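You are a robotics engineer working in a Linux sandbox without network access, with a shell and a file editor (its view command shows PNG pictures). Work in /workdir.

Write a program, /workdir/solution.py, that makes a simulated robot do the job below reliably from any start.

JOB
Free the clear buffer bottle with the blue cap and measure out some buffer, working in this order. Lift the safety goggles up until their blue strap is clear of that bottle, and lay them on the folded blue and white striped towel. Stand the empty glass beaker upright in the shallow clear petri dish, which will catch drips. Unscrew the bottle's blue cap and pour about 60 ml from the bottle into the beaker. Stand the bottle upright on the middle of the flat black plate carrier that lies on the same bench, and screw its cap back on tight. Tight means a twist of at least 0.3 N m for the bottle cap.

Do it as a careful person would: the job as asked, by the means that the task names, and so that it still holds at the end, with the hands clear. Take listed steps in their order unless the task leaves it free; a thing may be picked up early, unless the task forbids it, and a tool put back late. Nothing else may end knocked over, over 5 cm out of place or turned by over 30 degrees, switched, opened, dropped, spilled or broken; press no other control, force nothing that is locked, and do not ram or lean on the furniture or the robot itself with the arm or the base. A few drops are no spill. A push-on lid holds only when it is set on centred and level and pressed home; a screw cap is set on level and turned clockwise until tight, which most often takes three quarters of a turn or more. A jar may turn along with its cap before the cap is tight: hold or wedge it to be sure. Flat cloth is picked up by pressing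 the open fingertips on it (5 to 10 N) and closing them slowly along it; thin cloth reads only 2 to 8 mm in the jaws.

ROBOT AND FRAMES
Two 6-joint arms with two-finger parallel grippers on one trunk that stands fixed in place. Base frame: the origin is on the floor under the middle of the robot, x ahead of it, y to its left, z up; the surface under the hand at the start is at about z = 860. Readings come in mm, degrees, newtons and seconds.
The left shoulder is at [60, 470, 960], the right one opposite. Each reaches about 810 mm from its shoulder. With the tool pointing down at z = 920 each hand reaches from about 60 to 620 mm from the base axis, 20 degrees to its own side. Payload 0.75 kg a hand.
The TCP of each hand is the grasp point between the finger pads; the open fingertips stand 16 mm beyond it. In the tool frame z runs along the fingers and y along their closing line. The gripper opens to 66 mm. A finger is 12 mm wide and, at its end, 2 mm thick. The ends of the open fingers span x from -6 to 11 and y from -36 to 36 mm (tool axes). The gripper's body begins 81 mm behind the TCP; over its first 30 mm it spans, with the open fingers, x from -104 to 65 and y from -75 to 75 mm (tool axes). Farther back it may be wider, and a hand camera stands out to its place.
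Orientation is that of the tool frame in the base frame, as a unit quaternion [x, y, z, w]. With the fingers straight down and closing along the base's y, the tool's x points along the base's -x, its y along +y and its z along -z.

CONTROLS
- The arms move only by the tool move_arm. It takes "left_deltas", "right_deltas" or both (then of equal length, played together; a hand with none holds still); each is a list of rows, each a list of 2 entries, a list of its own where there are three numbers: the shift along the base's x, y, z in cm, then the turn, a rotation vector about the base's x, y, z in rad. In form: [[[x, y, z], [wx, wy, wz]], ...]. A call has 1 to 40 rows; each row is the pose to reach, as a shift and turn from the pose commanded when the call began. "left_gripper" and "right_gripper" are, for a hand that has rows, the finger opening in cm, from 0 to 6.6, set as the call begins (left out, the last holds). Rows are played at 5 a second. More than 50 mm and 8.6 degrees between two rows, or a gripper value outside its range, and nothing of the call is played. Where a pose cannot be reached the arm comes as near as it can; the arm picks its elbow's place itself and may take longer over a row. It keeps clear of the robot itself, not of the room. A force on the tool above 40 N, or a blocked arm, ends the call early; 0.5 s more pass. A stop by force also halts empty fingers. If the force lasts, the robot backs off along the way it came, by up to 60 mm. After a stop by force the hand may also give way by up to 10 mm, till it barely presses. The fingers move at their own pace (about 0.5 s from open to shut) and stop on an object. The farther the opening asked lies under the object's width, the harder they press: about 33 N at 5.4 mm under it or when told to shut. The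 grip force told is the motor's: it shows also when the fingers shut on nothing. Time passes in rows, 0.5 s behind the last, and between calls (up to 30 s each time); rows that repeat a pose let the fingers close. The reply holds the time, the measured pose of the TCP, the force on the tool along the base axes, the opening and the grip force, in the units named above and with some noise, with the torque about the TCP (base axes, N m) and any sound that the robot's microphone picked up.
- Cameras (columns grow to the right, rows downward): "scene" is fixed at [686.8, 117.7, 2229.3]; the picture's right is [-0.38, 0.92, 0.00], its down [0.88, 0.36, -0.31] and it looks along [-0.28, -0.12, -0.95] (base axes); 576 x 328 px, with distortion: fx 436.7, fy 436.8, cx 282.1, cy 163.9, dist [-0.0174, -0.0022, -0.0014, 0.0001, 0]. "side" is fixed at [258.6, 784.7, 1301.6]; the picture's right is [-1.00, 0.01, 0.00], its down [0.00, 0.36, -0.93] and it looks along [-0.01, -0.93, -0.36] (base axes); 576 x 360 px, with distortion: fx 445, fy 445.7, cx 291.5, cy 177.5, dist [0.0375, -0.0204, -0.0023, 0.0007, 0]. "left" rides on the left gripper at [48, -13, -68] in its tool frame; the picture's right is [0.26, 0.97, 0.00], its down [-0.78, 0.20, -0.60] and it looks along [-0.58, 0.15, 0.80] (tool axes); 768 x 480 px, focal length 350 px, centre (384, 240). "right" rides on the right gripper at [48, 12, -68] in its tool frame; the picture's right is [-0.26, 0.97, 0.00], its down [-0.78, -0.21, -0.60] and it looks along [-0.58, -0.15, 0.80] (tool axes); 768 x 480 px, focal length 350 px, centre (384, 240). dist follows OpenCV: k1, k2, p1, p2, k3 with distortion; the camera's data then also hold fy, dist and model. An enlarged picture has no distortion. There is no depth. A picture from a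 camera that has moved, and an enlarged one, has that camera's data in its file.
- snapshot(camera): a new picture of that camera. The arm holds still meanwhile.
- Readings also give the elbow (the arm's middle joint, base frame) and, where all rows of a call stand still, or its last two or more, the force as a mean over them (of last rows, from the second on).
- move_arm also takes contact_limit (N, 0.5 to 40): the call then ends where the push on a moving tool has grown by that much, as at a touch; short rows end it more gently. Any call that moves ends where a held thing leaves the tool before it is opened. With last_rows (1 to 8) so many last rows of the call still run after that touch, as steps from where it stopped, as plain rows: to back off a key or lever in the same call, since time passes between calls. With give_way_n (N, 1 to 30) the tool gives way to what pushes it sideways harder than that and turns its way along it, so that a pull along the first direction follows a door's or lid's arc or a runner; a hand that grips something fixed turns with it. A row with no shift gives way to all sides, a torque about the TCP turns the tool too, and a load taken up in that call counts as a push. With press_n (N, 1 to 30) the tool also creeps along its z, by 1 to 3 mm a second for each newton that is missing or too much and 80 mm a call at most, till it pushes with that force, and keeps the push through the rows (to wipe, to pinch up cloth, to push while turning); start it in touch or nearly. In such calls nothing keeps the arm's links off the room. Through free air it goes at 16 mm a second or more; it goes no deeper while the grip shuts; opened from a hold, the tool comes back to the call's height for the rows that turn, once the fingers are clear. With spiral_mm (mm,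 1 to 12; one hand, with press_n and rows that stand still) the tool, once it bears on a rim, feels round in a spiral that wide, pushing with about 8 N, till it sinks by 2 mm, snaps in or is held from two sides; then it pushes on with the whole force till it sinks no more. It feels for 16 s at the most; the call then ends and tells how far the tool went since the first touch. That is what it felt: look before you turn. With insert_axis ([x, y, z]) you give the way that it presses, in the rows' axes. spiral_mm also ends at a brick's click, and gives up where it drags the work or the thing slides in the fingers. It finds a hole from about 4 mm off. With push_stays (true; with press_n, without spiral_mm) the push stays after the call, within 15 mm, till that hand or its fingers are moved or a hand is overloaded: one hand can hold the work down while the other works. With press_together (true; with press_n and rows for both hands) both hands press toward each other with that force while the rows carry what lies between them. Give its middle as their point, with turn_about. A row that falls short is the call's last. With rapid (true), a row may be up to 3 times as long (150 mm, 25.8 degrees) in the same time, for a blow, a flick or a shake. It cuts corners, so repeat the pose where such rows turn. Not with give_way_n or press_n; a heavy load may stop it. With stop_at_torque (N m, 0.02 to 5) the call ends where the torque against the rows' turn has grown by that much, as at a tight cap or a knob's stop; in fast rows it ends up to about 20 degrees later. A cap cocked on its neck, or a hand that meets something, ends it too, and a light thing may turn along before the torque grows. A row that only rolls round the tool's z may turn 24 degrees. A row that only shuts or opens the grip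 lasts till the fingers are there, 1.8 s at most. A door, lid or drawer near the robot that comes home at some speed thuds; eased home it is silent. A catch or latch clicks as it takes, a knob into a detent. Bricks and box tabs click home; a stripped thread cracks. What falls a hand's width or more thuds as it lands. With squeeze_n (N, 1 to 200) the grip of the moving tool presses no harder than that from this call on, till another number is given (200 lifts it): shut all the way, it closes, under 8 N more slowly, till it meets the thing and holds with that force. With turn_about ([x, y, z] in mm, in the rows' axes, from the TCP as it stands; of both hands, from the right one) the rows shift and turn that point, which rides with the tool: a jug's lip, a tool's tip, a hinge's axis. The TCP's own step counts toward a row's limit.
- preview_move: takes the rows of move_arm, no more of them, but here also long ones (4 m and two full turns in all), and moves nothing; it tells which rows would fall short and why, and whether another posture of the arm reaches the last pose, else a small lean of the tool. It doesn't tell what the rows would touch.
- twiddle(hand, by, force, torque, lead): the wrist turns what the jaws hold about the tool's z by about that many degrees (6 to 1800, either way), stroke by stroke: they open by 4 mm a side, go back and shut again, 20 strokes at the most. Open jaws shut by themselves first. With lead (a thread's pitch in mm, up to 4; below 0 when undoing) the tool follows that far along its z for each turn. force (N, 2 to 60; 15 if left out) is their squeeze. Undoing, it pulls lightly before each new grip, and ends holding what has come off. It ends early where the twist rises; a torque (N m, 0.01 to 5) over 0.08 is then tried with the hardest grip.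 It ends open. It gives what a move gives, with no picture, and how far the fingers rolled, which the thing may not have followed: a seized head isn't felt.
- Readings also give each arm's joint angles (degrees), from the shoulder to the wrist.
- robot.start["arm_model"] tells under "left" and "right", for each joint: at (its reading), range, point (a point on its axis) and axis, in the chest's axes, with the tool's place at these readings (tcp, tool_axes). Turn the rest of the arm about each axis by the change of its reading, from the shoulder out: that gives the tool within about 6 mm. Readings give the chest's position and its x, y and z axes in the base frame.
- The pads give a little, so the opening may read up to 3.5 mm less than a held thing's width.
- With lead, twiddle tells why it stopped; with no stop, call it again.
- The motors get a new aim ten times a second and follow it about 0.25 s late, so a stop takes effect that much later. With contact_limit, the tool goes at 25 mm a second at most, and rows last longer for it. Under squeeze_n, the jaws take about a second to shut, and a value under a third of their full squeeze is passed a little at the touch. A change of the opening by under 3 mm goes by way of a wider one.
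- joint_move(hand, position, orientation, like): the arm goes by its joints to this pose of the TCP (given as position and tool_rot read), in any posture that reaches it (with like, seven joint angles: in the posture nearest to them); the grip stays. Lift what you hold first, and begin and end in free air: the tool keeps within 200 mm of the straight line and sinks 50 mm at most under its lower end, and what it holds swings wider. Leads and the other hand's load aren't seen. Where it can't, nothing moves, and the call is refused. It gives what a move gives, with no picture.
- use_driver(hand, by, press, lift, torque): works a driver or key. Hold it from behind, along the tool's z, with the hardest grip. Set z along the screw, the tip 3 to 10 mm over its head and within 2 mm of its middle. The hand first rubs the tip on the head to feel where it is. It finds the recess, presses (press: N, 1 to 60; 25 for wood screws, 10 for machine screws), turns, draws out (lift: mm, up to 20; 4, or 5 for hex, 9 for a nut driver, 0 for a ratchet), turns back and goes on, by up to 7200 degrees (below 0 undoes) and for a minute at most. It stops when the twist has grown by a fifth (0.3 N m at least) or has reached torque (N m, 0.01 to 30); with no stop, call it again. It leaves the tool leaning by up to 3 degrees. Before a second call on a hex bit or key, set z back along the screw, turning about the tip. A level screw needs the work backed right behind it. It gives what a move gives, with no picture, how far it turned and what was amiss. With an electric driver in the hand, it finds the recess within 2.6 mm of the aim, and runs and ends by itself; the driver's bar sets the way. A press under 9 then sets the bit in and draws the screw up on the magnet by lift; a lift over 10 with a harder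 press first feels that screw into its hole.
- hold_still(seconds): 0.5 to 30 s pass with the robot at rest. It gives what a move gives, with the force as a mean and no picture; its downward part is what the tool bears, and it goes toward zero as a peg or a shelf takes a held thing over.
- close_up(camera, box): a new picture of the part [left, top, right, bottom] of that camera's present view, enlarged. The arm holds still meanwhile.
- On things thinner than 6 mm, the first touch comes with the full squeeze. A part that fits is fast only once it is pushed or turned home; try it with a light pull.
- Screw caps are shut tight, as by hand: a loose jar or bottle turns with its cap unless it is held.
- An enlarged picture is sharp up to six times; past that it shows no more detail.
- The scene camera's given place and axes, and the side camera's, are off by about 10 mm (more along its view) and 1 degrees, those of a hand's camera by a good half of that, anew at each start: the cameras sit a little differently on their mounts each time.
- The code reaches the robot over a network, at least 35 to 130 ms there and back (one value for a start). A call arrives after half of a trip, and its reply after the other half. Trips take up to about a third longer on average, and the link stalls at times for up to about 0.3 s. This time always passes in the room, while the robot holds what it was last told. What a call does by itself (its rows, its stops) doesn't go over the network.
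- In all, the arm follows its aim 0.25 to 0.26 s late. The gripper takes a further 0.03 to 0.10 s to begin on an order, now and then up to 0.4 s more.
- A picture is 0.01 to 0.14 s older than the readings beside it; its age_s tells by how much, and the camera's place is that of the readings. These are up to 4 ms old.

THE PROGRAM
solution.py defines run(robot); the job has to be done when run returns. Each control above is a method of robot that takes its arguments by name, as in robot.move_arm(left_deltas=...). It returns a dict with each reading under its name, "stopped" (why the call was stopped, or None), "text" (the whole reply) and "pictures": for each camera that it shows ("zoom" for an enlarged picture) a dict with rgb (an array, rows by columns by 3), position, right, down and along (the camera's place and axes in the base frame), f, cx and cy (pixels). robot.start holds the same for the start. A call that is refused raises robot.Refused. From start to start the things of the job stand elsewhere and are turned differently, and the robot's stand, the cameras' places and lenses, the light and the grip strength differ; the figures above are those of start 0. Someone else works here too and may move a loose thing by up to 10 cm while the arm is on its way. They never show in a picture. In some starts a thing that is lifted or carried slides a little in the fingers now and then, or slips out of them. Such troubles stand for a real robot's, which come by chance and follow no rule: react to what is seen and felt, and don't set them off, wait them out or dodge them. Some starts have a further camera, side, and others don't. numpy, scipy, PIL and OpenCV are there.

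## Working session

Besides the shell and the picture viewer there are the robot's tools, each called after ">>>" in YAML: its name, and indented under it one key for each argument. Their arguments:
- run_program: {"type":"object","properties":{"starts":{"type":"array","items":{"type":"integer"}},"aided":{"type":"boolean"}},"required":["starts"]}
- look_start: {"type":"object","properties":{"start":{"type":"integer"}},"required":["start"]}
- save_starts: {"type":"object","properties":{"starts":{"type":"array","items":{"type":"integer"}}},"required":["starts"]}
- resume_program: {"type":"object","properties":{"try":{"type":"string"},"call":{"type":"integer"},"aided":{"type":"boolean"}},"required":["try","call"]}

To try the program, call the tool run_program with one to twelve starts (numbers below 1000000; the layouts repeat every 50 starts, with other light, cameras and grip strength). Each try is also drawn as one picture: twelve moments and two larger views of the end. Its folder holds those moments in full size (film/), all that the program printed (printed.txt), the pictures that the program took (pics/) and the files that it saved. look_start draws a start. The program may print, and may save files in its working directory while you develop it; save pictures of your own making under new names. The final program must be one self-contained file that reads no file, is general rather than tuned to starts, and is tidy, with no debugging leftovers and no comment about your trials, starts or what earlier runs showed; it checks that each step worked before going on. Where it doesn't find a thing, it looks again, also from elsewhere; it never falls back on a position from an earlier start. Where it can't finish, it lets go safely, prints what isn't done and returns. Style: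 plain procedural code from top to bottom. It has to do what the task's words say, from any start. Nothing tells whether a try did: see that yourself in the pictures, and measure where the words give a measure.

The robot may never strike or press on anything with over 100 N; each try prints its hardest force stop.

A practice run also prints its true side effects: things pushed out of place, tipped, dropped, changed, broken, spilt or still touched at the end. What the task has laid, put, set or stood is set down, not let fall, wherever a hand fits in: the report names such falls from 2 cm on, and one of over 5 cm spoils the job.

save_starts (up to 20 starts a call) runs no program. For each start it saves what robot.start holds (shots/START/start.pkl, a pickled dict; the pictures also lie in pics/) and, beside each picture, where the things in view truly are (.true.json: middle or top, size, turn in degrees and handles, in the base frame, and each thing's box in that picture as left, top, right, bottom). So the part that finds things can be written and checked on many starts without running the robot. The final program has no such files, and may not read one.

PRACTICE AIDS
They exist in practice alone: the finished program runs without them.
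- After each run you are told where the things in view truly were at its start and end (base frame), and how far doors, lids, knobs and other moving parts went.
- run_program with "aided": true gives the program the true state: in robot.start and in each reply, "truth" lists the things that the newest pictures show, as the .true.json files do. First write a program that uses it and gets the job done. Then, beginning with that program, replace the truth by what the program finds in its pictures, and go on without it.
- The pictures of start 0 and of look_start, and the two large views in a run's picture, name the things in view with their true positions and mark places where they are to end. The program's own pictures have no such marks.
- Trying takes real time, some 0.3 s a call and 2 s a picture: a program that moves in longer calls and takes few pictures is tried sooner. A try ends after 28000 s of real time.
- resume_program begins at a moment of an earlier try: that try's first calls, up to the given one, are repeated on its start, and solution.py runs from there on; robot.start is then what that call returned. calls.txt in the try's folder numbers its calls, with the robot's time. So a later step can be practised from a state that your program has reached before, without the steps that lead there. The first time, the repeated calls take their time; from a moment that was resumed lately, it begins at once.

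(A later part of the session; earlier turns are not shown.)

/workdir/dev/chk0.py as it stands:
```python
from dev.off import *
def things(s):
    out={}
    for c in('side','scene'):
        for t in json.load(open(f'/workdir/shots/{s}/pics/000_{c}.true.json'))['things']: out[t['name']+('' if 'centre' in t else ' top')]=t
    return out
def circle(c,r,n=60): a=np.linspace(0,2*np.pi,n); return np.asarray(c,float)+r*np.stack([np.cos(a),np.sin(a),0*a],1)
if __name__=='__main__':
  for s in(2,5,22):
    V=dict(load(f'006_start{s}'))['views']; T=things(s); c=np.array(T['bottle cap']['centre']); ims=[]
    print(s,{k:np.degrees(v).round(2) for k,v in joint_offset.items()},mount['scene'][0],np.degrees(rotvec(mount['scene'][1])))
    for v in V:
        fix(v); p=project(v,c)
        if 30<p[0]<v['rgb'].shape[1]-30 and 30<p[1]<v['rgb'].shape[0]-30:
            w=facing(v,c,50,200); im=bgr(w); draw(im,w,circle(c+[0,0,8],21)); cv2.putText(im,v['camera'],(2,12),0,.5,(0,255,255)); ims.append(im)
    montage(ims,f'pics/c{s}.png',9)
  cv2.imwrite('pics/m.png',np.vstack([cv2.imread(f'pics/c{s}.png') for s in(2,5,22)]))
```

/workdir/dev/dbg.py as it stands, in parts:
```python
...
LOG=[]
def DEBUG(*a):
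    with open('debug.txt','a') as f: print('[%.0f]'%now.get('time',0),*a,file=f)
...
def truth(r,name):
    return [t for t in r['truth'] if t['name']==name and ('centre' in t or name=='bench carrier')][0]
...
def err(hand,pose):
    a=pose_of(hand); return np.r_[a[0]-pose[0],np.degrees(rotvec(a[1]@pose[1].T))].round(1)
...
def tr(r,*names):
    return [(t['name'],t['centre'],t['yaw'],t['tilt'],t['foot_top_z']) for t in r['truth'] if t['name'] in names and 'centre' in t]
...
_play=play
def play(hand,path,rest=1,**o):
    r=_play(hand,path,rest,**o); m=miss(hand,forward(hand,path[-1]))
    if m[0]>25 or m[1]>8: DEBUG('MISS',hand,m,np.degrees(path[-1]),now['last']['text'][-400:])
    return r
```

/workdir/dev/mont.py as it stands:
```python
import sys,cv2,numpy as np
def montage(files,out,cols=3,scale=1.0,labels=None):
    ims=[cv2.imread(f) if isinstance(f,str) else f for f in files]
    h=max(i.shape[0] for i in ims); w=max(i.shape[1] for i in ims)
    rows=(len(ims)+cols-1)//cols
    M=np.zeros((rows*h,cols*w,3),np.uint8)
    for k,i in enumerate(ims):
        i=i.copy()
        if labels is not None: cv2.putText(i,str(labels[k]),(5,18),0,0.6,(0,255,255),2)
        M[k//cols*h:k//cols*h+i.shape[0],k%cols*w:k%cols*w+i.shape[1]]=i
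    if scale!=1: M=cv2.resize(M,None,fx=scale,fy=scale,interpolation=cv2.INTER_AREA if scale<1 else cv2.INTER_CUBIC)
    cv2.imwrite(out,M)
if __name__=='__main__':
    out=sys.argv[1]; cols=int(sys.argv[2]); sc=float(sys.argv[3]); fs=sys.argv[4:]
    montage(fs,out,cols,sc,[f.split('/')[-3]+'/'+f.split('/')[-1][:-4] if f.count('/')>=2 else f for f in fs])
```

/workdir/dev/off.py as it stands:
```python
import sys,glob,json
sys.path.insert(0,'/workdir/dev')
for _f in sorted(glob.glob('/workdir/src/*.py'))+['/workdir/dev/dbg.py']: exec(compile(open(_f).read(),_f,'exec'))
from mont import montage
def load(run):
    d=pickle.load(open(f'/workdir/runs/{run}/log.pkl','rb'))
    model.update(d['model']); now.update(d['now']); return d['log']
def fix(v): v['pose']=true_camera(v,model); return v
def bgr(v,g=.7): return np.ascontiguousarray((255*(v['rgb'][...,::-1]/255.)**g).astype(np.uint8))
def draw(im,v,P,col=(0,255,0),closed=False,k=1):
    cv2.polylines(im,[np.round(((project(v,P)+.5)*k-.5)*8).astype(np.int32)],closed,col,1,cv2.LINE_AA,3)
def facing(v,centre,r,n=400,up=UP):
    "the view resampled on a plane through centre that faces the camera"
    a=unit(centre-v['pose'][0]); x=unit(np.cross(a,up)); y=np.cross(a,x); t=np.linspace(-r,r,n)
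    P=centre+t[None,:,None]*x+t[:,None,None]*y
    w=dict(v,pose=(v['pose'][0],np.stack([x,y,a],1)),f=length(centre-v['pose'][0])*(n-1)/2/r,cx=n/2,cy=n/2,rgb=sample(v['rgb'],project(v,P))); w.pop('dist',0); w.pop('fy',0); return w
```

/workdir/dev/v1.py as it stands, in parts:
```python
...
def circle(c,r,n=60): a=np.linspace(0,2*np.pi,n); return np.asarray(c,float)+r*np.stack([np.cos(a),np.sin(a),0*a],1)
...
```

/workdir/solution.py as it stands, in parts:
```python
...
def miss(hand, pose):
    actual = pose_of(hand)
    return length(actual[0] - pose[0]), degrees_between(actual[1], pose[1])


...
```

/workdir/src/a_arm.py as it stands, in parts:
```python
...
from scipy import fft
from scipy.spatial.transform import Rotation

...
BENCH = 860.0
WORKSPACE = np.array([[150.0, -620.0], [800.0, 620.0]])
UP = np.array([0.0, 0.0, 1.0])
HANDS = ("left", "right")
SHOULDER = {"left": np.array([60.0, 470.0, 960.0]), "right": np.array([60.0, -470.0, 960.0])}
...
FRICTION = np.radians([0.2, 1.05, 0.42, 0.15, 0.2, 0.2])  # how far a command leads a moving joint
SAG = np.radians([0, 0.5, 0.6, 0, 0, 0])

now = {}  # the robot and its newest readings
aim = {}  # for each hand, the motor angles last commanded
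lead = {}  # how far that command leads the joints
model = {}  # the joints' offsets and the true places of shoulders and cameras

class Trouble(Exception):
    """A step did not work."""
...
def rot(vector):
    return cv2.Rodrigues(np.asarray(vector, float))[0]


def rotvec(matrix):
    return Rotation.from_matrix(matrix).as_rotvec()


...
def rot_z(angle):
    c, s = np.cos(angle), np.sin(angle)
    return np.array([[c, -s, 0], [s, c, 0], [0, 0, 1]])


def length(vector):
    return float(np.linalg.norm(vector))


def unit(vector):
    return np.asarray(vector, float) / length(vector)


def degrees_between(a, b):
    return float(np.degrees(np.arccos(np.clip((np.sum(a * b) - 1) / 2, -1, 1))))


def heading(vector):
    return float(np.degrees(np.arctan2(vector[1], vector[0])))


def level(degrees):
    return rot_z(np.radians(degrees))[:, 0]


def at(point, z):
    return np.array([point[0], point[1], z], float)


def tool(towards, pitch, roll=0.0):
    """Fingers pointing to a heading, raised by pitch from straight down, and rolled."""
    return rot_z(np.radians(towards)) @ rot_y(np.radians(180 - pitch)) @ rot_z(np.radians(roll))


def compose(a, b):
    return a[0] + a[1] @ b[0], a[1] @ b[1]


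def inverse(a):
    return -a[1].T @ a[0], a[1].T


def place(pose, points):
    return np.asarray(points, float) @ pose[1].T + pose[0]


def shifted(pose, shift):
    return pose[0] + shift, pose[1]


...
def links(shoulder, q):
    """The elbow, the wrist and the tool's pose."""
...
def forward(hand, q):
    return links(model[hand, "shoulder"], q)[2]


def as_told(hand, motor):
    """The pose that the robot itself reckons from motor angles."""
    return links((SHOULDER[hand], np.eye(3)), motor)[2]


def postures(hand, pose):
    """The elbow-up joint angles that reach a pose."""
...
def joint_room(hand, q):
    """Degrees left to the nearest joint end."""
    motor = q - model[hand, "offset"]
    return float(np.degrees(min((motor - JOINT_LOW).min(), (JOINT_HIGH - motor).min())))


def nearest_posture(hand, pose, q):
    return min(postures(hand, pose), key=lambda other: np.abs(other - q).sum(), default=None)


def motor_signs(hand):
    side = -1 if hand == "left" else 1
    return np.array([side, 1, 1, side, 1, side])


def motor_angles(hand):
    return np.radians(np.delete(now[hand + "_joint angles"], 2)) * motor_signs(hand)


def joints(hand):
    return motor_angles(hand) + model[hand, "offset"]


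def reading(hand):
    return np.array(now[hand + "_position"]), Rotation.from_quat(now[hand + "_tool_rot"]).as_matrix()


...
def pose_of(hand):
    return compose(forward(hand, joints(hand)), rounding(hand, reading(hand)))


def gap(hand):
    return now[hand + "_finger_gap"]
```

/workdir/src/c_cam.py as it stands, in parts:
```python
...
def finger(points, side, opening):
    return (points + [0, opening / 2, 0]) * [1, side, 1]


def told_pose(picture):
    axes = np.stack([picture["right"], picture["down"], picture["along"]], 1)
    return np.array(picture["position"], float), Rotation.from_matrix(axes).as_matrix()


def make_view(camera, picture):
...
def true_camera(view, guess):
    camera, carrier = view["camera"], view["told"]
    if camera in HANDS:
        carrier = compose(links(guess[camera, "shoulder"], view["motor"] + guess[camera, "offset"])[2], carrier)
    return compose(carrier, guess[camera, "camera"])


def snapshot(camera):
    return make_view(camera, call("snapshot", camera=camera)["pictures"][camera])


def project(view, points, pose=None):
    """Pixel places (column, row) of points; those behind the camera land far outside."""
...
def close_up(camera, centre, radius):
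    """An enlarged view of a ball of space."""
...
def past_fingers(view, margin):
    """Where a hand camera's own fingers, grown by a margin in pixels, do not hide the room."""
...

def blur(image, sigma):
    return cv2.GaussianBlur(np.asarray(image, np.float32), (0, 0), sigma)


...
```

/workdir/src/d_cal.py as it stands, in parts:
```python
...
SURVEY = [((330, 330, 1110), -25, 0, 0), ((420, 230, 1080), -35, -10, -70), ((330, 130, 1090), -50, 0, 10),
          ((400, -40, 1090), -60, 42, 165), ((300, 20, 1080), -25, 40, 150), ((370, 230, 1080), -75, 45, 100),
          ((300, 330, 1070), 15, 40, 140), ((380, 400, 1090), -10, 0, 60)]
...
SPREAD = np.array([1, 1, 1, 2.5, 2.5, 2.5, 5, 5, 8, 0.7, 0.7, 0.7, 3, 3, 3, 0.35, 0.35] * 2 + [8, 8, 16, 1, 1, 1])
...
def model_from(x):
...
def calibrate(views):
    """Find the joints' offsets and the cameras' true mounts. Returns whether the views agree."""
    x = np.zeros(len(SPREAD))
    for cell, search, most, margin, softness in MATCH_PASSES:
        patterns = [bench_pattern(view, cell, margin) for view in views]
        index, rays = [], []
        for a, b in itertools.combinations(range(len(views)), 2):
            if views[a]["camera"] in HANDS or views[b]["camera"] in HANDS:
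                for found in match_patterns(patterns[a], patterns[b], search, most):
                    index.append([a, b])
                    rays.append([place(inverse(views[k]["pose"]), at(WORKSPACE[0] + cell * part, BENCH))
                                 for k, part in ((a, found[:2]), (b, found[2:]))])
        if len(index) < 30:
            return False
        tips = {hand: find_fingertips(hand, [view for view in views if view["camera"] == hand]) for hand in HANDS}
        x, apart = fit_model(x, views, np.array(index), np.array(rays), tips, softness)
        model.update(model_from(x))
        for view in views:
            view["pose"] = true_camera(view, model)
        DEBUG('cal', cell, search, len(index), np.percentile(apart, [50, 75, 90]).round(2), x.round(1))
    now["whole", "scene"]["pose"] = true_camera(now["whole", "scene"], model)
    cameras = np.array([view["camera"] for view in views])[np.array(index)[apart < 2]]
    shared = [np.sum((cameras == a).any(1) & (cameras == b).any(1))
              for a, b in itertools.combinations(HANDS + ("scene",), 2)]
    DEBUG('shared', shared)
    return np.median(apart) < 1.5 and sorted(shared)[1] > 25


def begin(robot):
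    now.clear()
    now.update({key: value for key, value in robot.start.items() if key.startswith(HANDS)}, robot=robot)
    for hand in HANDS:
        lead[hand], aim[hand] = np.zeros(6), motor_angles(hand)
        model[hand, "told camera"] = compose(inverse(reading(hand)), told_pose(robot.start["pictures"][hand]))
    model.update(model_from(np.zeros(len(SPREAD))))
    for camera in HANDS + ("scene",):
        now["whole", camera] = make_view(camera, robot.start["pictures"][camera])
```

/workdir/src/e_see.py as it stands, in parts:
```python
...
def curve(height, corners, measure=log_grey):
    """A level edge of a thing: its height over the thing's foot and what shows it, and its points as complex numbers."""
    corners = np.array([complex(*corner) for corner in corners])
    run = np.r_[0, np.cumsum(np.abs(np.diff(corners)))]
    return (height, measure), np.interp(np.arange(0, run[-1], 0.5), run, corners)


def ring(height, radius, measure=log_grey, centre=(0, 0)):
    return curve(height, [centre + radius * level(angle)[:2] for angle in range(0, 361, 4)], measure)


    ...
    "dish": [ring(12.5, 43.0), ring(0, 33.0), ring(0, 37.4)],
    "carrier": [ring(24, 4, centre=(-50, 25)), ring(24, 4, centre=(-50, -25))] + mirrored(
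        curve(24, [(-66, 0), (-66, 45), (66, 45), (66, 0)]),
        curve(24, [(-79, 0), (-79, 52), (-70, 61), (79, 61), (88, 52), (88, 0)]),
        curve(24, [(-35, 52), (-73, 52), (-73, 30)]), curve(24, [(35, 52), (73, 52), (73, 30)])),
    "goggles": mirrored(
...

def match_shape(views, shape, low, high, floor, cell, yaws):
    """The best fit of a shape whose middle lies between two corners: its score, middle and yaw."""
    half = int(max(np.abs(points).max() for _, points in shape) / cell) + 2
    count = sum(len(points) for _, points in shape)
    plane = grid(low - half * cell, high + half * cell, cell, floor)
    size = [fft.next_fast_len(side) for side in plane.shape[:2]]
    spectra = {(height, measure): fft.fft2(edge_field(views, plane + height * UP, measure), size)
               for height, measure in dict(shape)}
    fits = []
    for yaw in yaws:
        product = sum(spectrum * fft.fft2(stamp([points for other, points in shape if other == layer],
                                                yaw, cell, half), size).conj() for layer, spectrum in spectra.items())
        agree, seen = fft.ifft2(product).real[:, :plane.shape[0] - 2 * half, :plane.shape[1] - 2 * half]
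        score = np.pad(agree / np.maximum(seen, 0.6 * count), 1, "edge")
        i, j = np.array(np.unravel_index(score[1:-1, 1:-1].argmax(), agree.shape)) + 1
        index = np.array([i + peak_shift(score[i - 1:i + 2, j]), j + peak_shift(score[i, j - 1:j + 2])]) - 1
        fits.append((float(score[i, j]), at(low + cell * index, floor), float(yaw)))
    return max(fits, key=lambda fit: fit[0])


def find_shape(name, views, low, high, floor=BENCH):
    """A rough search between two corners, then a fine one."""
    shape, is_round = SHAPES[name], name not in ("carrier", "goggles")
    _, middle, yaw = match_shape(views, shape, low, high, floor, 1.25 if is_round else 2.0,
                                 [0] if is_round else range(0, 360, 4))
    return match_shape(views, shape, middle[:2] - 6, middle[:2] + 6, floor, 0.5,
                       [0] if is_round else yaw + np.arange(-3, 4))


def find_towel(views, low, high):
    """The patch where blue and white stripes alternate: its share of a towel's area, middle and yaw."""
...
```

```bash
cd /workdir; cp -r src old/src_v2
python3 - <<'E'
import re
s=open('src/a_arm.py').read()
s=s.replace('''SAG = np.radians([0, 0.5, 0.6, 0, 0, 0])
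''','''STIFFNESS = np.array([130, 180, 450, 45, 120, 20]) * 1000.0  # N mm per rad
SAG = np.radians([0, 0.5, 0.6, 0, 0, 0])
''')
s=s.replace('''lead = {}  # how far that command leads the joints
''','''lead = {}  # how far that command leads the joints for their friction
droop = {}  # and how far beyond that it lies from their true angles in free air
things = {}  # the pose of each thing's foot where it last stood
held = {}  # for each hand that holds a thing, its name and its pose in the tool frame
''')
open('src/a_arm.py','w').write(s)
s=open('src/c_cam.py').read()
s=s.replace('''    view["pose"] = true_camera(view, model)
    return view
''','''    view["pose"] = true_camera(view, model)
    view["clear"] = past_arms(view)
    return view
''')
s=s.replace('''def blur(image''','''def past_arms(view):
    """Where a view is hidden neither by its own fingers nor by another arm."""
    clear = cv2.erode(past_fingers(view, 6).astype(np.float32), np.ones((5, 5)), borderValue=0)
    for hand in set(HANDS) - {view["camera"]}:
        for ball in arm_balls(hand, joints(hand), gap(hand)):
            depth = place(inverse(view["pose"]), ball[:3])[2]
            if depth > 2 * ball[3]:
                centre = np.round(project(view, ball[:3])).astype(int).tolist()
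                cv2.circle(clear, centre, int((ball[3] + 4) * view["f"] / depth), 0, -1)
    return clear


def blur(image''')
open('src/c_cam.py','w').write(s)
s=open('src/d_cal.py').read()
i=s.index('def begin(robot)')
s=s[:i]+'''def begin(robot):
    for table in (now, things, held):
        table.clear()
    now.update({key: value for key, value in robot.start.items() if key.startswith(HANDS)}, robot=robot)
    for hand in HANDS:
        model[hand, "told camera"] = compose(inverse(reading(hand)), told_pose(robot.start["pictures"][hand]))
    model.update(model_from(np.zeros(len(SPREAD))))
    for hand in HANDS:
        set_aim(hand, motor_angles(hand))
    for camera in HANDS + ("scene",):
        now["whole", camera] = make_view(camera, robot.start["pictures"][camera])


def survey(shift):
    """Show the bench to each hand's camera from several sides, then to the scene camera with the arms away."""
    views = []
    swing("right", PARKED["right"])
    for hand, side in zip(HANDS, (1, -1)):
        for position, towards, pitch, roll in SURVEY:
            pose = (position + shift) * [1, side, 1], tool(side * towards, pitch, side * roll)
            swing(hand, nearest_posture(hand, pose, np.radians([0, 0, 90, 0, 90, 0])))
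            call("hold_still", seconds=0.5)
            views.append(snapshot(hand))
        swing(hand, PARKED[hand])
    return views + overview()


def overview():
    return [close_up("scene", np.array([440, y, BENCH]), 220) for y in (-250, 0, 250)]
'''
open('src/d_cal.py','w').write(s)
s=open('src/e_see.py').read()
s=s.replace('''[ring(24, 4, centre=(-50, 25)), ring(24, 4, centre=(-50, -25))]''','''[ring(25, 4, centre=(-50, 25)), ring(25, 4, centre=(-50, -25))]''')
s=s.replace('curve(24, [(-66, 0)','curve(23, [(-66, 0)').replace('curve(24, [(-79, 0)','curve(20, [(-79, 0)').replace('curve(24, [(-35','curve(22, [(-35').replace('curve(24, [(35','curve(22, [(35')
open('src/e_see.py','w').write(s)
E
cat > src/b_move.py <<'E'


# ---------------------------------------------------------------- motion

def call(control, **arguments):
    reply = getattr(now["robot"], control)(**arguments)
    now.update({key: value for key, value in reply.items() if key.startswith(HANDS) or key == "time"})
    return reply


def set_aim(hand, motor):
    """Take note of a command that the robot has set by itself."""
    aim[hand], droop[hand] = motor, -SAG - model[hand, "offset"]
    lead[hand] = np.clip(motor - joints(hand) - droop[hand], -FRICTION, FRICTION)


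def swing(hand, q):
    """Let the robot go to a posture by its joints."""
    motor = q - model[hand, "offset"]
    position, axes = as_told(hand, motor)
    call("joint_move", hand=hand, position=position.tolist(), orientation=Rotation.from_matrix(axes).as_quat().tolist(),
         like=np.insert(np.degrees(motor * motor_signs(hand)), 2, 0).tolist())
    set_aim(hand, motor)


def give(hand, q, force):
    """How far the soft joints must be commanded beyond a posture for the tool to push with a force."""
    here = forward(hand, q)[0]
    return np.array([(forward(hand, q + step)[0] - here) @ force for step in 1e-4 * np.eye(6)]) / 1e-4 / STIFFNESS


def play(hand, path, push=None, **options):
    """Run through true joint angles: in free air, or in touch while pushing with a force. Returns why it stopped."""
    start, ahead = joints(hand), lead[hand]
    poses = [as_told(hand, aim[hand])]
    for before, q in zip([start] + path, path):
        ahead = np.clip(ahead + 12 * (q - before), -FRICTION, FRICTION)
        command = q + droop[hand] + ahead + (0 if push is None else give(hand, q, push))
        poses += between(poses[-1], as_told(hand, command), 48, 8.3)
    poses.append(poses[-1])
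    for first in range(0, len(poses) - 1, 40):
        origin = poses[first]
        rows = [[((pose[0] - origin[0]) / 10).tolist(), rotvec(pose[1] @ origin[1].T).tolist()]
                for pose in poses[first + 1:first + 41]]
        stopped = call("move_arm", **{hand + "_deltas": rows}, **options)["stopped"]
        if stopped:
            set_aim(hand, motor_angles(hand) - SAG)
            return stopped
    aim[hand], lead[hand] = command, ahead
    if push is None:
        stuck = np.abs(joints(hand) - start) < np.radians(0.15)
        lead[hand] = np.clip(ahead + stuck * (path[-1] - joints(hand)), -FRICTION, FRICTION)
        droop[hand] = command - joints(hand) - lead[hand]
    return None


def between(a, b, step, turn):
    """Poses on the straight way from a to b, without a."""
    vector = rotvec(b[1] @ a[1].T)
    count = int(max(1, np.ceil(length(b[0] - a[0]) / step), np.ceil(np.degrees(length(vector)) / turn)))
    return [(a[0] + (b[0] - a[0]) * k / count, rot(vector * k / count) @ a[1]) for k in range(1, count + 1)]


def track(hand, poses, q, step, turn):
    """Joint angles that go straight from q through poses without a jump, or None."""
    path = []
    for a, b in zip([forward(hand, q)] + poses, poses):
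        for pose in between(a, b, step, turn):
            following = nearest_posture(hand, pose, q)
            if following is None or np.abs(following - q).max() > 0.6:
                return None
            q = following
            path.append(q)
    return path


def joint_line(hand, a, b, step=36.0, turn=7.0):
    """Joint angles on the even way from a to b, without a, close enough to be rows."""
    poses = [forward(hand, a + (b - a) * k / 6) for k in range(7)]
    longest = max(max(length(p[0] - n[0]) / step, degrees_between(p[1], n[1]) / turn)
                  for p, n in zip(poses, poses[1:]))
    count = int(max(1, np.ceil(6 * longest), np.ceil(np.degrees(np.abs(b - a).max()) / (1.5 * turn))))
    return [a + (b - a) * k / count for k in range(1, count + 1)]


def glide(hand, poses, step=15.0, turn=4.0, **options):
    """Move straight through true poses. Returns why the arm stopped early, or None."""
    path = track(hand, poses, joints(hand), step, turn)
    if path is None:
        raise Trouble(f"the {hand} arm cannot follow a straight way")
    return play(hand, path, **options)


def slide(hand, *poses, **options):
    stopped = glide(hand, list(poses), **options)
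    if stopped:
        raise Trouble(f"the {hand} arm was {stopped}")


def approach(hand, pose, back):
    """Come to a pose from a direction in ever slower legs, each of which makes up for the last one's miss."""
    for distance, step in ((22, 12), (8, 5), (0, 3)):
        if (pose_of(hand)[0] - pose[0]) @ unit(back) > distance + 4 or distance == 0:
            slide(hand, shifted(pose, distance * unit(back)), step=step)


def grip(hand, opening, **options):
    still = [[[0, 0, 0], [0, 0, 0]]] * 3
    call("move_arm", **{hand + "_deltas": still, hand + "_gripper": opening / 10}, **options)
    return gap(hand)
E
cat > src/b_plan.py <<'E'


# ---------------------------------------------------------------- keeping clear

PARKED = {hand: np.radians([side * 62, -28, 112, 0, 96, 0]) for hand, side in zip(HANDS, (1, -1))}
# Balls (x, y, z, radius) in the tool frame: of a finger, with y outward from the jaw's face, and of the hand.
FINGER_BALLS = np.array([[4, 3, 10, 6], [2, 6, -6, 10], [0, 11, -28, 17], [0, 16, -55, 22]], float)
HAND_BALLS = np.array([[0, y, -92, 24] for y in (-55, -20, 20, 55)] + [
    [48, 0, -82, 20], [-80, 0, -105, 27], [-40, 0, -105, 22], [0, 0, -125, 36], [0, 0, -165, 32]], float)
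# Upright posts (x, y, radius, height) that make up each thing.
POSTS = {
    "bottle": [(0, 0, 33, 112), (0, 0, 22, 152)],
    "cap": [(0, 0, 21, 16)],
    "beaker": [(0, 0, 37, 96)],
    "dish": [(0, 0, 44, 14)],
    "towel": [(0, 0, 85, 17)],
    "carrier": [(x, y, 35, 30) for x in (-48, 4, 56) for y in (-29, 29)],
    "goggles": [(x, side * y, radius, height) for side in (-1, 1) for x, y, radius, height in (
        (-58, 14, 24, 76), (-44, 48, 24, 76), (-12, 76, 8, 56), (10, 79, 4, 42), (31, 78, 4, 42), (49, 69, 4, 32),
        (64, 54, 4, 28), (72, 34, 4, 24), (77, 12, 4, 20))],
}
# Shifts by which a way through the air may dodge, the least first.
DODGES = sorted(np.array(list(itertools.product((0, -70, -140, 70), (0, -90, 90), (0, 45, 100, 170)))), key=length)


def other(hand):
    return HANDS[hand == "left"]


def arm_balls(hand, q, opening):
    """Rows of (x, y, z, radius): first the fingers', then those of hand and arm."""
    elbow, wrist, pose = links(model[hand, "shoulder"], q)
    local = [finger(FINGER_BALLS[:, :3], side, opening) for side in (-1, 1)] + [HAND_BALLS[:, :3]]
    arm = [np.linspace(wrist, elbow, 8), np.linspace(elbow, SHOULDER[hand], 7)[1:4]]
    radii = np.r_[FINGER_BALLS[:, 3], FINGER_BALLS[:, 3], HAND_BALLS[:, 3], [33] * 11]
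    return np.c_[np.vstack([place(pose, np.vstack(local))] + arm), radii]


def skin(name):
    """Points on a thing's outside, in its own frame."""
    return np.array([at((x, y) + radius * level(angle)[:2], z) for x, y, radius, height in POSTS[name]
                     for angle in np.linspace(0, 360, radius // 3 + 1, endpoint=False)
                     for z in np.linspace(0, height, height // 25 + 2)])


SKINS = {name: skin(name) for name in POSTS}


def where(name):
    for hand, (load, hold) in held.items():
        if load == name:
            return compose(pose_of(hand), hold)
    return things[name]


def clearance(hand, path, opening, load, touching=(), beside=None):
    """The least distance of an arm on a path, and of its load, from all else; fingers and load may touch some things."""
    balls = np.array([arm_balls(hand, q, opening) for q in path])
    body = balls[:, 2 * len(FINGER_BALLS):].reshape(-1, 4)
    balls = balls.reshape(-1, 4)
    if load:
        points = np.vstack([place(compose(forward(hand, q), load[1]), SKINS[load[0]]) for q in path])
        balls = np.vstack([balls, np.c_[points, np.zeros(len(points))]])

    def from_post(part, foot, radius, height):
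        sideways = np.hypot(part[:, 0] - foot[0], part[:, 1] - foot[1]) - radius
        return (np.maximum(sideways, part[:, 2] - foot[2] - height) - part[:, 3]).min()

    back_edge = max(things[name][0][0] for name in things) + 90
    least = [from_post(body if touching else balls, BENCH * UP, np.inf, 0), from_post(balls, SHOULDER[hand], 95, 20),
             (back_edge - balls[:, 0] - balls[:, 3]).min()]
    for name in set(things) - {load and load[0]}:
        pose = where(name)
        least += [from_post(body if name in touching else balls, place(pose, [x, y, 0]), radius, height)
                  for x, y, radius, height in POSTS[name]]
    others = arm_balls(other(hand), joints(other(hand)) if beside is None else beside, gap(other(hand)))
    least.append((distance.cdist(balls[:, :3], others[:, :3]) - balls[:, 3:] - others[:, 3]).min())
    return min(least)


def ease(hand, path):
    """From 0 to 1, how far a path stays from the joints' ends, the wrist's dead centre and a straight arm."""
    angles = np.degrees(path)
    return min((min(joint_room(hand, q) for q in path) - 2) / 12, (np.abs(angles[:, 4]).min() - 8) / 16,
               (angles[:, 2].min() - 22) / 16, 1)


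def ranked(hand, ways, opening, load=None, touching=(), beside=None):
    """The ways (lists of poses, the preferred first) that an arm can take, as (merit, way, path), the best first."""
    ways, found = list(ways), []
    for number, way in enumerate(ways):
        for q in postures(hand, way[0]):
            path = track(hand, way, q, 25, 10)
            if path and ease(hand, path) > 0:
                room = min(ease(hand, path), clearance(hand, path, opening, load, touching, beside) / 22)
                if room > 0:
                    found.append((room * (1 - 0.4 * number / len(ways)), way, path))
    return sorted(found, key=lambda entry: -entry[0])


def route(hand, goal):
    """Postures by which the arm gets to a goal posture through free air, or None."""
    start, load = joints(hand), held.get(hand)

    def room(stops):
        path = [q for a, b in zip([start] + stops, stops) for q in joint_line(hand, a, b, 25, 10)]
        if load and load[0] in ("bottle", "beaker"):
            lean = max(np.arccos(min((forward(hand, q)[1] @ load[1][1])[2, 2], 1)) for q in path)
            if lean > np.radians(35) or min(q[4] * np.sign(start[4]) for q in path) < np.radians(6):
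                return 0
        return clearance(hand, path, gap(hand), load)

    enough = min(28, 0.9 * clearance(hand, [start, goal], gap(hand), load))
    best = room([goal]), [goal]
    for dodge, shares in itertools.product(DODGES, ([0.5], [0, 1])):
        if best[0] >= enough:
            break
        plain = [start + (goal - start) * share for share in shares]
        stops = [nearest_posture(hand, shifted(forward(hand, q), dodge), q) for q in plain] + [goal]
        if all(stop is not None and np.abs(stop - q).max() < 1.2 for stop, q in zip(stops, plain)):
            best = max(best, (room(stops), stops), key=lambda entry: entry[0])
    return best[1] if best[0] > min(5, enough) else None


def travel(hand, stops):
    """Go by the joints through postures; the robot itself takes the wrist past its dead centre."""
    step = 22 if hand in held else 36
    for stop in stops:
        start = joints(hand)
        if min(start[4] * np.sign(stop[4]), abs(stop[4])) < np.radians(5):
            swing(hand, stop)
        elif play(hand, joint_line(hand, start, stop, step, step / 5)):
            raise Trouble(f"the {hand} arm was stopped on its way")


def go_to_best(hand, entries):
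    """Go to the beginning of the best of the ranked ways that can be got to, and return that way."""
    for _, way, path in entries[:8]:
        stops = route(hand, path[0])
        if stops:
            travel(hand, stops)
            return way
    raise Trouble(f"the {hand} arm finds no free way")


def park(hand):
    if np.abs(joints(hand) - PARKED[hand]).max() > 0.1:
        go_to_best(hand, [(1, None, [PARKED[hand]])])
E
sed -i 's/^from scipy.spatial.transform import Rotation/from scipy.spatial import distance\nfrom scipy.spatial.transform import Rotation/' src/a_arm.py
python3 - <<'E'
from dev.off import *
load('020_start0')
for h,s in(('left',1),('right',-1)):
    print(np.degrees(nearest_posture(h,(np.array([150,s*650,1160.]),tool(s*60,0)),np.radians([0,0,90,0,90,0]))), forward(h,PARKED[h])[0])
E
```

```text
[ 64.05 -25.79  95.92  -0.17 110.26   3.99] [ 158.99  652.98 1086.23]
[-64.17 -26.07  95.69   0.24 110.41  -4.09] [ 159.35 -653.48 1084.08]
```

```bash
cd /workdir; python3 - <<'E'
s=open('src/a_arm.py').read()
s=s.replace('from scipy.spatial import distance\n','from scipy.spatial.distance import cdist\n'); open('src/a_arm.py','w').write(s)
s=open('src/b_plan.py').read()
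s=s.replace('distance.cdist','cdist').replace('def other(hand)','def other_hand(hand)').replace('other(hand)','other_hand(hand)').replace('other_hand_hand','other_hand').replace('side * 62, -28, 112, 0, 96, 0','side * 64, -26, 96, 0, 110, 0')
open('src/b_plan.py','w').write(s)
E
cat > dev/p1.py <<'E'
from dev.chk0 import *
from dev.chk0 import things as true_things
import dev.off as O, time
things=O.things
load('020_start0'); model.update(model_from(np.zeros(len(SPREAD))))
def setq(h,q,g=66):
    m=q-model[h,'offset']; now[h+'_joint angles']=np.insert(np.degrees(m*motor_signs(h)),2,0); p,R=as_told(h,m); now[h+'_position']=p; now[h+'_tool_rot']=Rotation.from_matrix(R).as_quat(); now[h+'_finger_gap']=g
def bottle_grip(foot,towards):
    return foot+75*UP+15*level(towards),tool(towards,80)
def cap_grip(foot,towards,pitch):
    R=tool(towards,pitch); return foot+143*UP-R@[3.5,0,8],R
if __name__=='__main__':
  for h in HANDS: setq(h,PARKED[h])
  for ang in(-45,-55):
   for d in(700,720,740,750,760,770,780):
    foot=at(SHOULDER['left']+d*level(ang),884); things.clear(); things['bottle']=foot,np.eye(3); things['carrier']=at(foot,860),np.eye(3)
    ways=[[shifted(bottle_grip(foot,t),65*UP),bottle_grip(foot,t)] for t in range(-100,10,5)]
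    r=ranked('left',ways,66,None,['bottle'])
    o=[(int(heading(w[1][1][:,2])),round(float(ease('left',p)),2),round(float(clearance('left',p,66,None,['bottle']))),np.degrees(p[-1][[2,4]]).round().tolist()) for m,w,p in r]
    print(ang,d,foot.round(),sorted(o,key=lambda e:-e[1])[:4])
E
timeout 300 python3 -m dev.p1
```

```text
-45 700 [555. -25. 884.] [(-75, 1.0, 16, [60.0, 40.0]), (-75, 1.0, 16, [60.0, -40.0]), (-70, 1.0, 16, [65.0, 34.0]), (-70, 1.0, 16, [65.0, -34.0])]
-45 720 [569. -39. 884.] [(-65, 1.0, 16, [59.0, 28.0]), (-65, 1.0, 16, [59.0, -28.0]), (-25, 1.0, 16, [59.0, 28.0]), (-25, 1.0, 16, [59.0, -28.0])]
-45 740 [583. -53. 884.] [(-65, 0.95, 12, [49.0, 26.0]), (-65, 0.95, 12, [49.0, -26.0]), (-25, 0.95, 12, [49.0, 26.0]), (-25, 0.95, 12, [49.0, -26.0])]
-45 750 [590. -60. 884.] [(-59, 0.71, 11, [47.0, 20.0]), (-59, 0.71, 11, [47.0, -20.0]), (-29, 0.71, 11, [47.0, 20.0]), (-29, 0.71, 11, [47.0, -20.0])]
-45 760 [597. -67. 884.] [(-59, 0.57, 15, [40.0, 19.0]), (-59, 0.57, 15, [40.0, -19.0]), (-29, 0.57, 15, [40.0, 19.0]), (-29, 0.57, 15, [40.0, -19.0])]
-45 770 [604. -74. 884.] [(-55, 0.31, 16, [35.0, 13.0]), (-55, 0.31, 16, [35.0, -13.0]), (-35, 0.31, 16, [35.0, 13.0]), (-35, 0.31, 16, [35.0, -13.0])]
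-45 780 [612. -82. 884.] []
-55 700 [ 462. -103.  884.] [(-85, 1.0, 16, [60.0, 40.0]), (-85, 1.0, 16, [60.0, -40.0]), (-80, 1.0, 16, [65.0, 34.0]), (-80, 1.0, 16, [65.0, -34.0])]
-55 720 [ 473. -120.  884.] [(-75, 1.0, 16, [59.0, 28.0]), (-75, 1.0, 16, [59.0, -28.0]), (-35, 1.0, 16, [59.0, 28.0]), (-35, 1.0, 16, [59.0, -28.0])]
-55 740 [ 484. -136.  884.] [(-75, 0.95, 12, [49.0, 26.0]), (-75, 0.95, 12, [49.0, -26.0]), (-35, 0.95, 12, [49.0, 26.0]), (-35, 0.95, 12, [49.0, -26.0])]
-55 750 [ 490. -144.  884.] [(-70, 0.71, 11, [47.0, 20.0]), (-70, 0.71, 11, [47.0, -20.0]), (-40, 0.71, 11, [47.0, 20.0]), (-40, 0.71, 11, [47.0, -20.0])]
-55 760 [ 496. -153.  884.] [(-70, 0.57, 15, [40.0, 19.0]), (-70, 0.57, 15, [40.0, -19.0]), (-40, 0.57, 15, [40.0, 19.0]), (-40, 0.57, 15, [40.0, -19.0])]
-55 770 [ 502. -161.  884.] [(-65, 0.31, 16, [35.0, 13.0]), (-65, 0.31, 16, [35.0, -13.0]), (-45, 0.31, 16, [35.0, 13.0]), (-45, 0.31, 16, [35.0, -13.0])]
-55 780 [ 507. -169.  884.] []
```

```bash
cd /workdir; python3 - <<'E'
s=open('src/e_see.py').read()
s=s.replace('''def match_shape(views, shape, low, high, floor, cell, yaws):
    """The best fit of a shape whose middle lies between two corners: its score, middle and yaw."""''','''def match_shape(views, shape, low, high, floor, cell, yaws, taken=()):
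    """The best fit of a shape whose middle lies between two corners, off places taken: its score, middle and yaw."""''')
s=s.replace('''    fits = []
    for yaw in yaws:''','''    middles = plane[half:-half, half:-half, :2]
    free = np.all([np.linalg.norm(middles - point[:2], axis=2) > 62 for point in taken], 0)
    fits = []
    for yaw in yaws:''')
s=s.replace('np.pad(agree / np.maximum','np.pad(free * agree / np.maximum')
s=s.replace('def find_shape(name, views, low, high, floor=BENCH):','def find_shape(name, views, low, high, floor=BENCH, taken=()):')
s=s.replace('[0] if is_round else range(0, 360, 4))','[0] if is_round else range(0, 360, 4), taken)')
s+='''

LEAST_SCORES = {"bottle": 0.6, "dish": 0.57, "beaker": 0.55, "carrier": 0.6, "goggles": 0.55, "towel": 0.6}


def locate(name, views, low, high, floor=BENCH):
    """Find a thing between two corners and take note of its pose. Returns whether it is there."""
    if name == "towel":
        score, middle, yaw = find_towel(views, low, high)
    else:
        rivals = ("bottle", "dish") if name == "beaker" and (high - low).max() > 60 else ()
        score, middle, yaw = find_shape(name, views, low, high, floor, [things[n][0] for n in rivals if n in things])
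    DEBUG('locate', name, round(score, 2), middle, yaw, [v['camera'] for v in views], 'true', true_place(name))
    if score >= LEAST_SCORES[name]:
        things[name] = middle, rot_z(np.radians(yaw))
    return score >= LEAST_SCORES[name]


def look(name, *hands, floor=BENCH):
    """Look at a thing afresh, first where it was and then round about."""
    foot = things[name][0]
    own, size = [snapshot(hand) for hand in hands], np.abs(SKINS[name]).max()
    for reach in (12, 125):
        views = own + [close_up("scene", foot + SKINS[name][:, 2].max() / 2 * UP, size + reach)]
        keep('look', (name, views, foot, floor))
        if locate(name, views, foot[:2] - reach, foot[:2] + reach, floor):
            if reach > 12 or np.abs(things[name][0] - foot)[:2].max() < 10:
                return
    raise Trouble(f"the {name} is not to be seen")


def search(names):
    """Look for things all over the bench: from above, and if need be with the hands' cameras."""
    views = overview()
    missing = [name for name in names if not locate(name, views, *WORKSPACE)]
    for hand, side in zip(HANDS, (1, -1)):
        if missing and hand not in held:
            for position, towards, pitch, roll in SURVEY[:3]:
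                pose = np.array(position) * [1, side, 1], tool(side * towards, pitch, side * roll)
                swing(hand, nearest_posture(hand, pose, PARKED[hand]))
                call("hold_still", seconds=0.5)
                views.append(snapshot(hand))
            swing(hand, PARKED[hand])
            missing = [name for name in missing if not locate(name, views, *WORKSPACE)]
    if missing:
        raise Trouble("not found: " + ", ".join(missing))
'''
open('src/e_see.py','w').write(s)
E
cat > src/f_job.py <<'E'


# ---------------------------------------------------------------- handling

def by_closeness(values, wanted):
    return sorted(values, key=lambda value: abs(value - wanted))


def headings(hand, point, widest, step, bias=0):
    """Headings for a hand at a point: first straight out from its shoulder, then ever more across."""
    return [heading(point - SHOULDER[hand]) + turn for turn in by_closeness(range(-widest, widest + 1, step), bias)]


def from_above(pose, *heights):
    return [shifted(pose, height * UP) for height in heights] + [pose]


def reach_for(hand, name, ways, opening, touching=(), floor=BENCH):
    """Go to the beginning of the best way to a thing, look from there, and return the way to where the thing is now."""
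    for _ in range(3):
        before = things[name]
        way = go_to_best(hand, ranked(hand, ways(), opening, held.get(hand), (name,) + touching))
        if hand not in held:
            grip(hand, opening)
        look(name, hand, floor=floor)
        shift = things[name][0] - before[0]
        if length(shift) < 10 and degrees_between(things[name][1], before[1]) < 15:
            return [shifted(pose, shift) for pose in way]
    raise Trouble(f"the {name} does not stay in its place")


def take(hand, name, planned, least, most):
    """Shut the fingers on a thing, which they centre between them."""
    if not least <= grip(hand, 0) <= most:
        raise Trouble(f"the {hand} hand has no good hold of the {name}")
    seen_from_hand = inverse(pose_of(hand))
    aside = place(seen_from_hand, planned[0])[1]
    held[hand] = name, shifted(compose(seen_from_hand, things[name]), [0, -aside, 0])
    DEBUG('take', name, gap(hand), err(hand, planned), hold_error(hand))


def holding(hand, pose):
    """The tool pose that gives the held thing a pose."""
    return compose(pose, inverse(held[hand][1]))


def set_down(hand, pose, force=3.0):
    """Lower the held thing to just over its place, then press it lightly on."""
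    approach(hand, shifted(pose, 3 * UP), UP)
    DEBUG('over', err(hand, pose), hold_error(hand))
    slide(hand, pose, step=1.5, push=-force * UP)
    DEBUG('down', err(hand, pose), hold_error(hand))


def let_go(hand, opening, floor):
    name = held[hand][0]
    foot, axes = where(name)
    things[name] = at(foot, floor), rot_z(np.radians(heading(axes[:, 0])))
    del held[hand]
    slide(hand, pose_of(hand), push=0 * UP)
    grip(hand, opening)


def apart(a, b):
    return length((things[a][0] - things[b][0])[:2])


# ---------------------------------------------------------------- the goggles

TOWEL_TOP = BENCH + 16


def strap_ways():
    """Ways to pinch the goggles' strap, with the fingers along it, and to lift it over the bottle."""
    for pitch, side, turn in itertools.product((40, 50, 30, 60), (1, -1), (0, 180)):
        axes = tool(side * 45 + turn, pitch)
        yield from_above(compose(things["goggles"], ([56, -62 * side, 10] - axes @ [0, 0, 16], axes)), 185, 60)


def towel_ways():
    """Ways to lay the goggles on the towel, with their low strap towards the carrier if possible."""
    towards = heading(things["carrier"][0] - things["towel"][0])
    for turn in by_closeness(range(-180, 180, 15), 0):
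        yield from_above(holding("right", (at(things["towel"][0], TOWEL_TOP), rot_z(np.radians(towards + turn)))), 60)


def move_goggles():
    look("towel")
    look("bottle")
    way = reach_for("right", "goggles", strap_ways, 28)
    slide("right", way[1])
    approach("right", way[2], UP)
    take("right", "goggles", way[2], 1.0, 12)
    slide("right", *way[1::-1], step=10)
    DEBUG('lifted', hold_error('right'))
    way = go_to_best("right", ranked("right", towel_ways(), gap("right"), held["right"], ["towel"]))
    set_down("right", way[-1])
    let_go("right", 28, TOWEL_TOP)
    slide("right", shifted(pose_of("right"), 90 * UP))
    park("right")
    look("goggles", floor=TOWEL_TOP)
    look("towel")
    if apart("goggles", "towel") > 30:
        raise Trouble("the goggles are not on the towel")


# ---------------------------------------------------------------- the beaker

DISH_FLOOR = BENCH + 4


def rim_ways():
    """Ways to pinch the beaker's wall, of the kind with which the dish is in best reach too."""
    def ways(foot, pitch, side):
        return [from_above((foot + 84 * UP + 33.5 * side * level(towards + 90), tool(towards, pitch)), 55)
                for towards in headings("left", foot, 120, 20)]

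    def merit(kind):
        return min(max([0] + [entry[0] for entry in ranked("left", ways(foot, *kind), 26, None, ["beaker"])])
                   for foot in (things["beaker"][0], at(things["dish"][0], DISH_FLOOR)))

    return ways(things["beaker"][0], *max(itertools.product((0, 20), (1, -1)), key=merit))


def standing_ways(hand, foot, widest, height):
    """Ways to stand the held round thing upright on a place, turned as suits the arm."""
    own = heading(holding(hand, (foot, np.eye(3)))[1] @ [0, 1, 0]) - 90
    return [from_above(holding(hand, (foot, rot_z(np.radians(towards - own)))), height)
            for towards in headings(hand, foot, widest, widest // 12)]


def move_beaker():
    way = reach_for("left", "beaker", rim_ways, 26)
    approach("left", way[1], UP)
    take("left", "beaker", way[1], -1, 8)
    slide("left", shifted(way[1], 40 * UP), step=8)
    DEBUG('lifted', hold_error('left'))
    way = reach_for("left", "dish", lambda: standing_ways("left", at(things["dish"][0], DISH_FLOOR), 120, 36), 8)
    keep('hover', (where('beaker'), things['dish']))
    set_down("left", way[-1])
    let_go("left", 26, DISH_FLOOR)
    slide("left", shifted(pose_of("left"), 65 * UP), step=10)
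    look("beaker", "left", floor=DISH_FLOOR)
    DEBUG('placed', apart('beaker', 'dish'), tr(now['last'], 'lab beaker', 'petri dish'))
    if apart("beaker", "dish") > 9:
        raise Trouble("the beaker is not in the dish")


def prepare():
    for shift in ([0, 0, 0], [30, -20, 15]):
        if calibrate(survey(np.array(shift, float))):
            return search(LEAST_SCORES)
    raise Trouble("the cameras' pictures of the bench do not agree")
E
cat >> dev/dbg.py <<'E'
TRUE={'bottle':'buffer bottle','beaker':'lab beaker','dish':'petri dish','carrier':'bench carrier','goggles':'safety goggles','towel':'blotting towel','cap':'bottle cap'}
MID={'bottle':74,'beaker':47.5,'goggles':37,'cap':8}
def true_place(name):
    try: t=truth(now['last'],TRUE[name]); return t.get('centre') or t['top'],t['yaw'],t.get('tilt')
    except Exception: return None
def hold_error(hand):
    name=held[hand][0]; t=true_place(name)
    if not t: return 'no truth'
    w=where(name); return 'true-model %s tilt true %s model %.1f'%((np.array(t[0])-place(w,[0,0,MID[name]])).round(1),t[2],np.degrees(np.arccos(min(w[1][2,2],1))))
def slim(x):
    if isinstance(x,dict) and 'rgb' in x and x['rgb'].ndim==3:
        return dict(x,rgb=cv2.imencode('.jpg',x['rgb'],[cv2.IMWRITE_JPEG_QUALITY,97,cv2.IMWRITE_JPEG_SAMPLING_FACTOR,cv2.IMWRITE_JPEG_SAMPLING_FACTOR_444])[1],clear=cv2.imencode('.png',x['clear'].astype(np.uint8))[1])
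    if isinstance(x,(list,tuple)): return type(x)(slim(y) for y in x)
    if isinstance(x,dict): return {k:slim(v) for k,v in x.items()}
    return x
def keep(tag,v): LOG.append((tag,slim(v))); return v
def state(): return dict(model=dict(model),lead=dict(lead),aim=dict(aim),droop=dict(droop),things=dict(things),held=dict(held),now={k:v for k,v in now.items() if k!='robot'})
MARKS={}; NCALL=[0]
def mark(tag): MARKS[tag]=dict(state(),ncall=NCALL[0]); DEBUG('MARK',tag,'call',NCALL[0])
def save(): pickle.dump(dict(state(),log=LOG,marks=MARKS),open('log.pkl','wb'))
def restore(robot,run,tag=None):
    d=pickle.load(open('/workdir/runs/%s/log.pkl'%run,'rb'))
    if tag: d=d['marks'][tag]; NCALL[0]=d['ncall']
    for k in('model','lead','aim','droop','things','held','now'): globals()[k].update(d[k])
    now['robot']=robot
_call2=call
def call(control,**a):
    NCALL[0]+=1
    return _call2(control,**a)
def guarded(*steps):
    import traceback
    try:
        for s in steps:
            t=_time.process_time(); s(); DEBUG('cpu',round(_time.process_time()-t,1)); mark(s.__name__)
    except Exception: DEBUG(traceback.format_exc()[-700:])
    save()
E
python3 - <<'E'
s=open('/workdir/dev/dbg.py').read()
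s=s.replace('''def play(hand,path,rest=1,**o):
    r=_play(hand,path,rest,**o);''','''def play(hand,path,**o):
    r=_play(hand,path,**o);''')
open('/workdir/dev/dbg.py','w').write(s)
s=open('/workdir/dev/off.py').read()
s=s.replace("""    model.update(d['model']); now.update(d['now']); return d['log']""","""    model.update(d['model']); now.update(d['now']); things.update(d.get('things',{})); return fat(d['log'])
def fat(x):
    if isinstance(x,dict) and 'rgb' in x and x['rgb'].ndim<3: return dict(x,rgb=cv2.imdecode(x['rgb'],1),clear=cv2.imdecode(x['clear'],0).astype(np.float32))
    if isinstance(x,(list,tuple)): return type(x)(fat(y) for y in x)
    if isinstance(x,dict): return {k:fat(v) for k,v in x.items()}
    return x""")
open('/workdir/dev/off.py','w').write(s)
s=open('/workdir/dev/chk0.py').read().replace('def things(s)','def true_things(s)').replace('T=things(s)','T=true_things(s)'); open('/workdir/dev/chk0.py','w').write(s)
E
cat > dev/fake.py <<'E'
"kinematic dry run of the planner on the true layouts"
from dev.chk0 import *
import dev.off as O, time, traceback
load('020_start0'); model.update(model_from(np.zeros(len(SPREAD))))
def setq(h,q,g=None):
    m=q-model[h,'offset']; now[h+'_joint angles']=np.insert(np.degrees(m*motor_signs(h)),2,0); p,R=as_told(h,m); now[h+'_position']=p; now[h+'_tool_rot']=Rotation.from_matrix(R).as_quat()
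    if g is not None: now[h+'_finger_gap']=g
OUT=[]; ROWS=[0]
def f_play(h,path,**o): setq(h,path[-1]); ROWS[0]+=len(path)+3
def f_swing(h,q): setq(h,q); OUT.append('swing')
def f_grip(h,o,**k): now[h+'_finger_gap']=o; return o
def f_take(h,name,planned,lo,hi): now[h+'_finger_gap']=(lo+hi)/2; held[h]=name,compose(inverse(pose_of(h)),things[name])
def f_go(hand,entries):
    for m,way,path in entries[:8]:
        stops=route(hand,path[0])
        if stops:
            full=[q for a,b in zip([joints(hand)]+stops,stops) for q in joint_line(hand,a,b)]
            OUT.append('%s:%s m%.2f e%.1f r%d/%d'%(sys._getframe(1).f_code.co_name[:8] if sys._getframe(1).f_code.co_name!='reach_for' else sys._getframe(1).f_locals['name'],hand[0],m,ease(hand,path),clearance(hand,full,gap(hand),held.get(hand)),len(stops)))
            travel(hand,stops); return way
    raise Trouble('no way (%d entries)'%len(entries))
O.play=f_play; O.swing=f_swing; O.grip=f_grip; O.take=f_take; O.go_to_best=f_go; O.look=lambda *a,**k:None; O.DEBUG=lambda *a:None; O.keep=lambda t,v:v; O.hold_error=lambda h:0; O.tr=lambda *a:0
def layout(s):
    T=true_things(s); things.clear(); held.clear(); OUT.clear(); ROWS[0]=0; now['last']={}
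    for n,k in TRUE.items():
        if n=='cap': continue
        t=T.get(k) or T[k+' top']; c=t.get('centre') or t['top']
        things[n]=at(c,BENCH),rot_z(np.radians(t['yaw']+90 if n in('goggles','carrier') else 0))
    for h in HANDS: setq(h,PARKED[h],66)
    return T
def dry(steps,starts):
    for s in starts:
        layout(s); t=time.time()
        try:
            for f in steps: f()
        except Trouble as e: OUT.append('TROUBLE %s'%e)
        print(s,'%.0fs'%(time.time()-t),'%ds'%(ROWS[0]/5),' | '.join(OUT),flush=True)
if __name__=='__main__':
    dry([getattr(O,n) for n in sys.argv[1].split(',')],eval(sys.argv[2]))
E
timeout 500 python3 -m dev.fake move_goggles,move_beaker "range(0,40,3)"
```

```text
0 1s 52s goggles:r m0.13 e1.0 r40/1 | move_gog:r m1.00 e1.0 r28/2 | park:r m1.00 e1.0 r48/1 | beaker:l m1.00 e1.0 r27/1 | dish:l m1.00 e1.0 r26/1
3 0s 0s TROUBLE no way (0 entries)
6 1s 52s goggles:r m0.13 e1.0 r40/1 | move_gog:r m1.00 e1.0 r26/2 | park:r m1.00 e1.0 r48/1 | beaker:l m1.00 e1.0 r27/1 | dish:l m1.00 e1.0 r26/1
9 1s 53s goggles:r m0.13 e1.0 r40/1 | move_gog:r m0.97 e1.0 r30/3 | park:r m1.00 e1.0 r50/1 | beaker:l m1.00 e1.0 r27/1 | dish:l m1.00 e1.0 r26/1
12 1s 55s goggles:r m0.13 e1.0 r40/1 | move_gog:r m1.00 e1.0 r59/3 | park:r m1.00 e1.0 r35/1 | beaker:l m1.00 e1.0 r27/1 | dish:l m1.00 e1.0 r25/1
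15 1s 53s goggles:r m0.13 e1.0 r40/1 | move_gog:r m1.00 e1.0 r28/2 | park:r m1.00 e1.0 r49/1 | beaker:l m1.00 e1.0 r27/1 | dish:l m1.00 e1.0 r26/1
18 1s 53s goggles:r m0.13 e1.0 r40/1 | move_gog:r m1.00 e1.0 r36/3 | park:r m1.00 e1.0 r48/1 | beaker:l m1.00 e1.0 r27/1 | dish:l m1.00 e1.0 r25/1
21 1s 54s goggles:r m0.13 e1.0 r40/1 | move_gog:r m0.97 e1.0 r29/3 | park:r m1.00 e1.0 r49/1 | beaker:l m1.00 e1.0 r27/1 | dish:l m1.00 e1.0 r26/1
24 1s 53s goggles:r m0.13 e1.0 r40/2 | move_gog:r m1.00 e1.0 r36/3 | park:r m1.00 e1.0 r48/1 | beaker:l m1.00 e1.0 r27/1 | dish:l m1.00 e1.0 r26/1
27 1s 52s goggles:r m0.13 e1.0 r40/1 | move_gog:r m1.00 e1.0 r29/2 | park:r m1.00 e1.0 r48/1 | beaker:l m1.00 e1.0 r27/1 | dish:l m1.00 e1.0 r26/1
30 1s 55s goggles:r m0.13 e1.0 r40/1 | move_gog:r m1.00 e1.0 r34/3 | park:r m1.00 e1.0 r39/1 | beaker:l m1.00 e1.0 r27/1 | dish:l m1.00 e1.0 r26/1
33 1s 52s goggles:r m0.13 e1.0 r40/1 | move_gog:r m1.00 e1.0 r30/2 | park:r m1.00 e1.0 r48/1 | beaker:l m1.00 e1.0 r27/1 | dish:l m1.00 e1.0 r26/1
36 0s 0s TROUBLE no way (0 entries)
39 1s 53s goggles:r m0.13 e1.0 r40/1 | move_gog:r m1.00 e1.0 r33/3 | park:r m1.00 e1.0 r46/1 | beaker:l m1.00 e1.0 r26/1 | dish:l m1.00 e1.0 r26/1
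```

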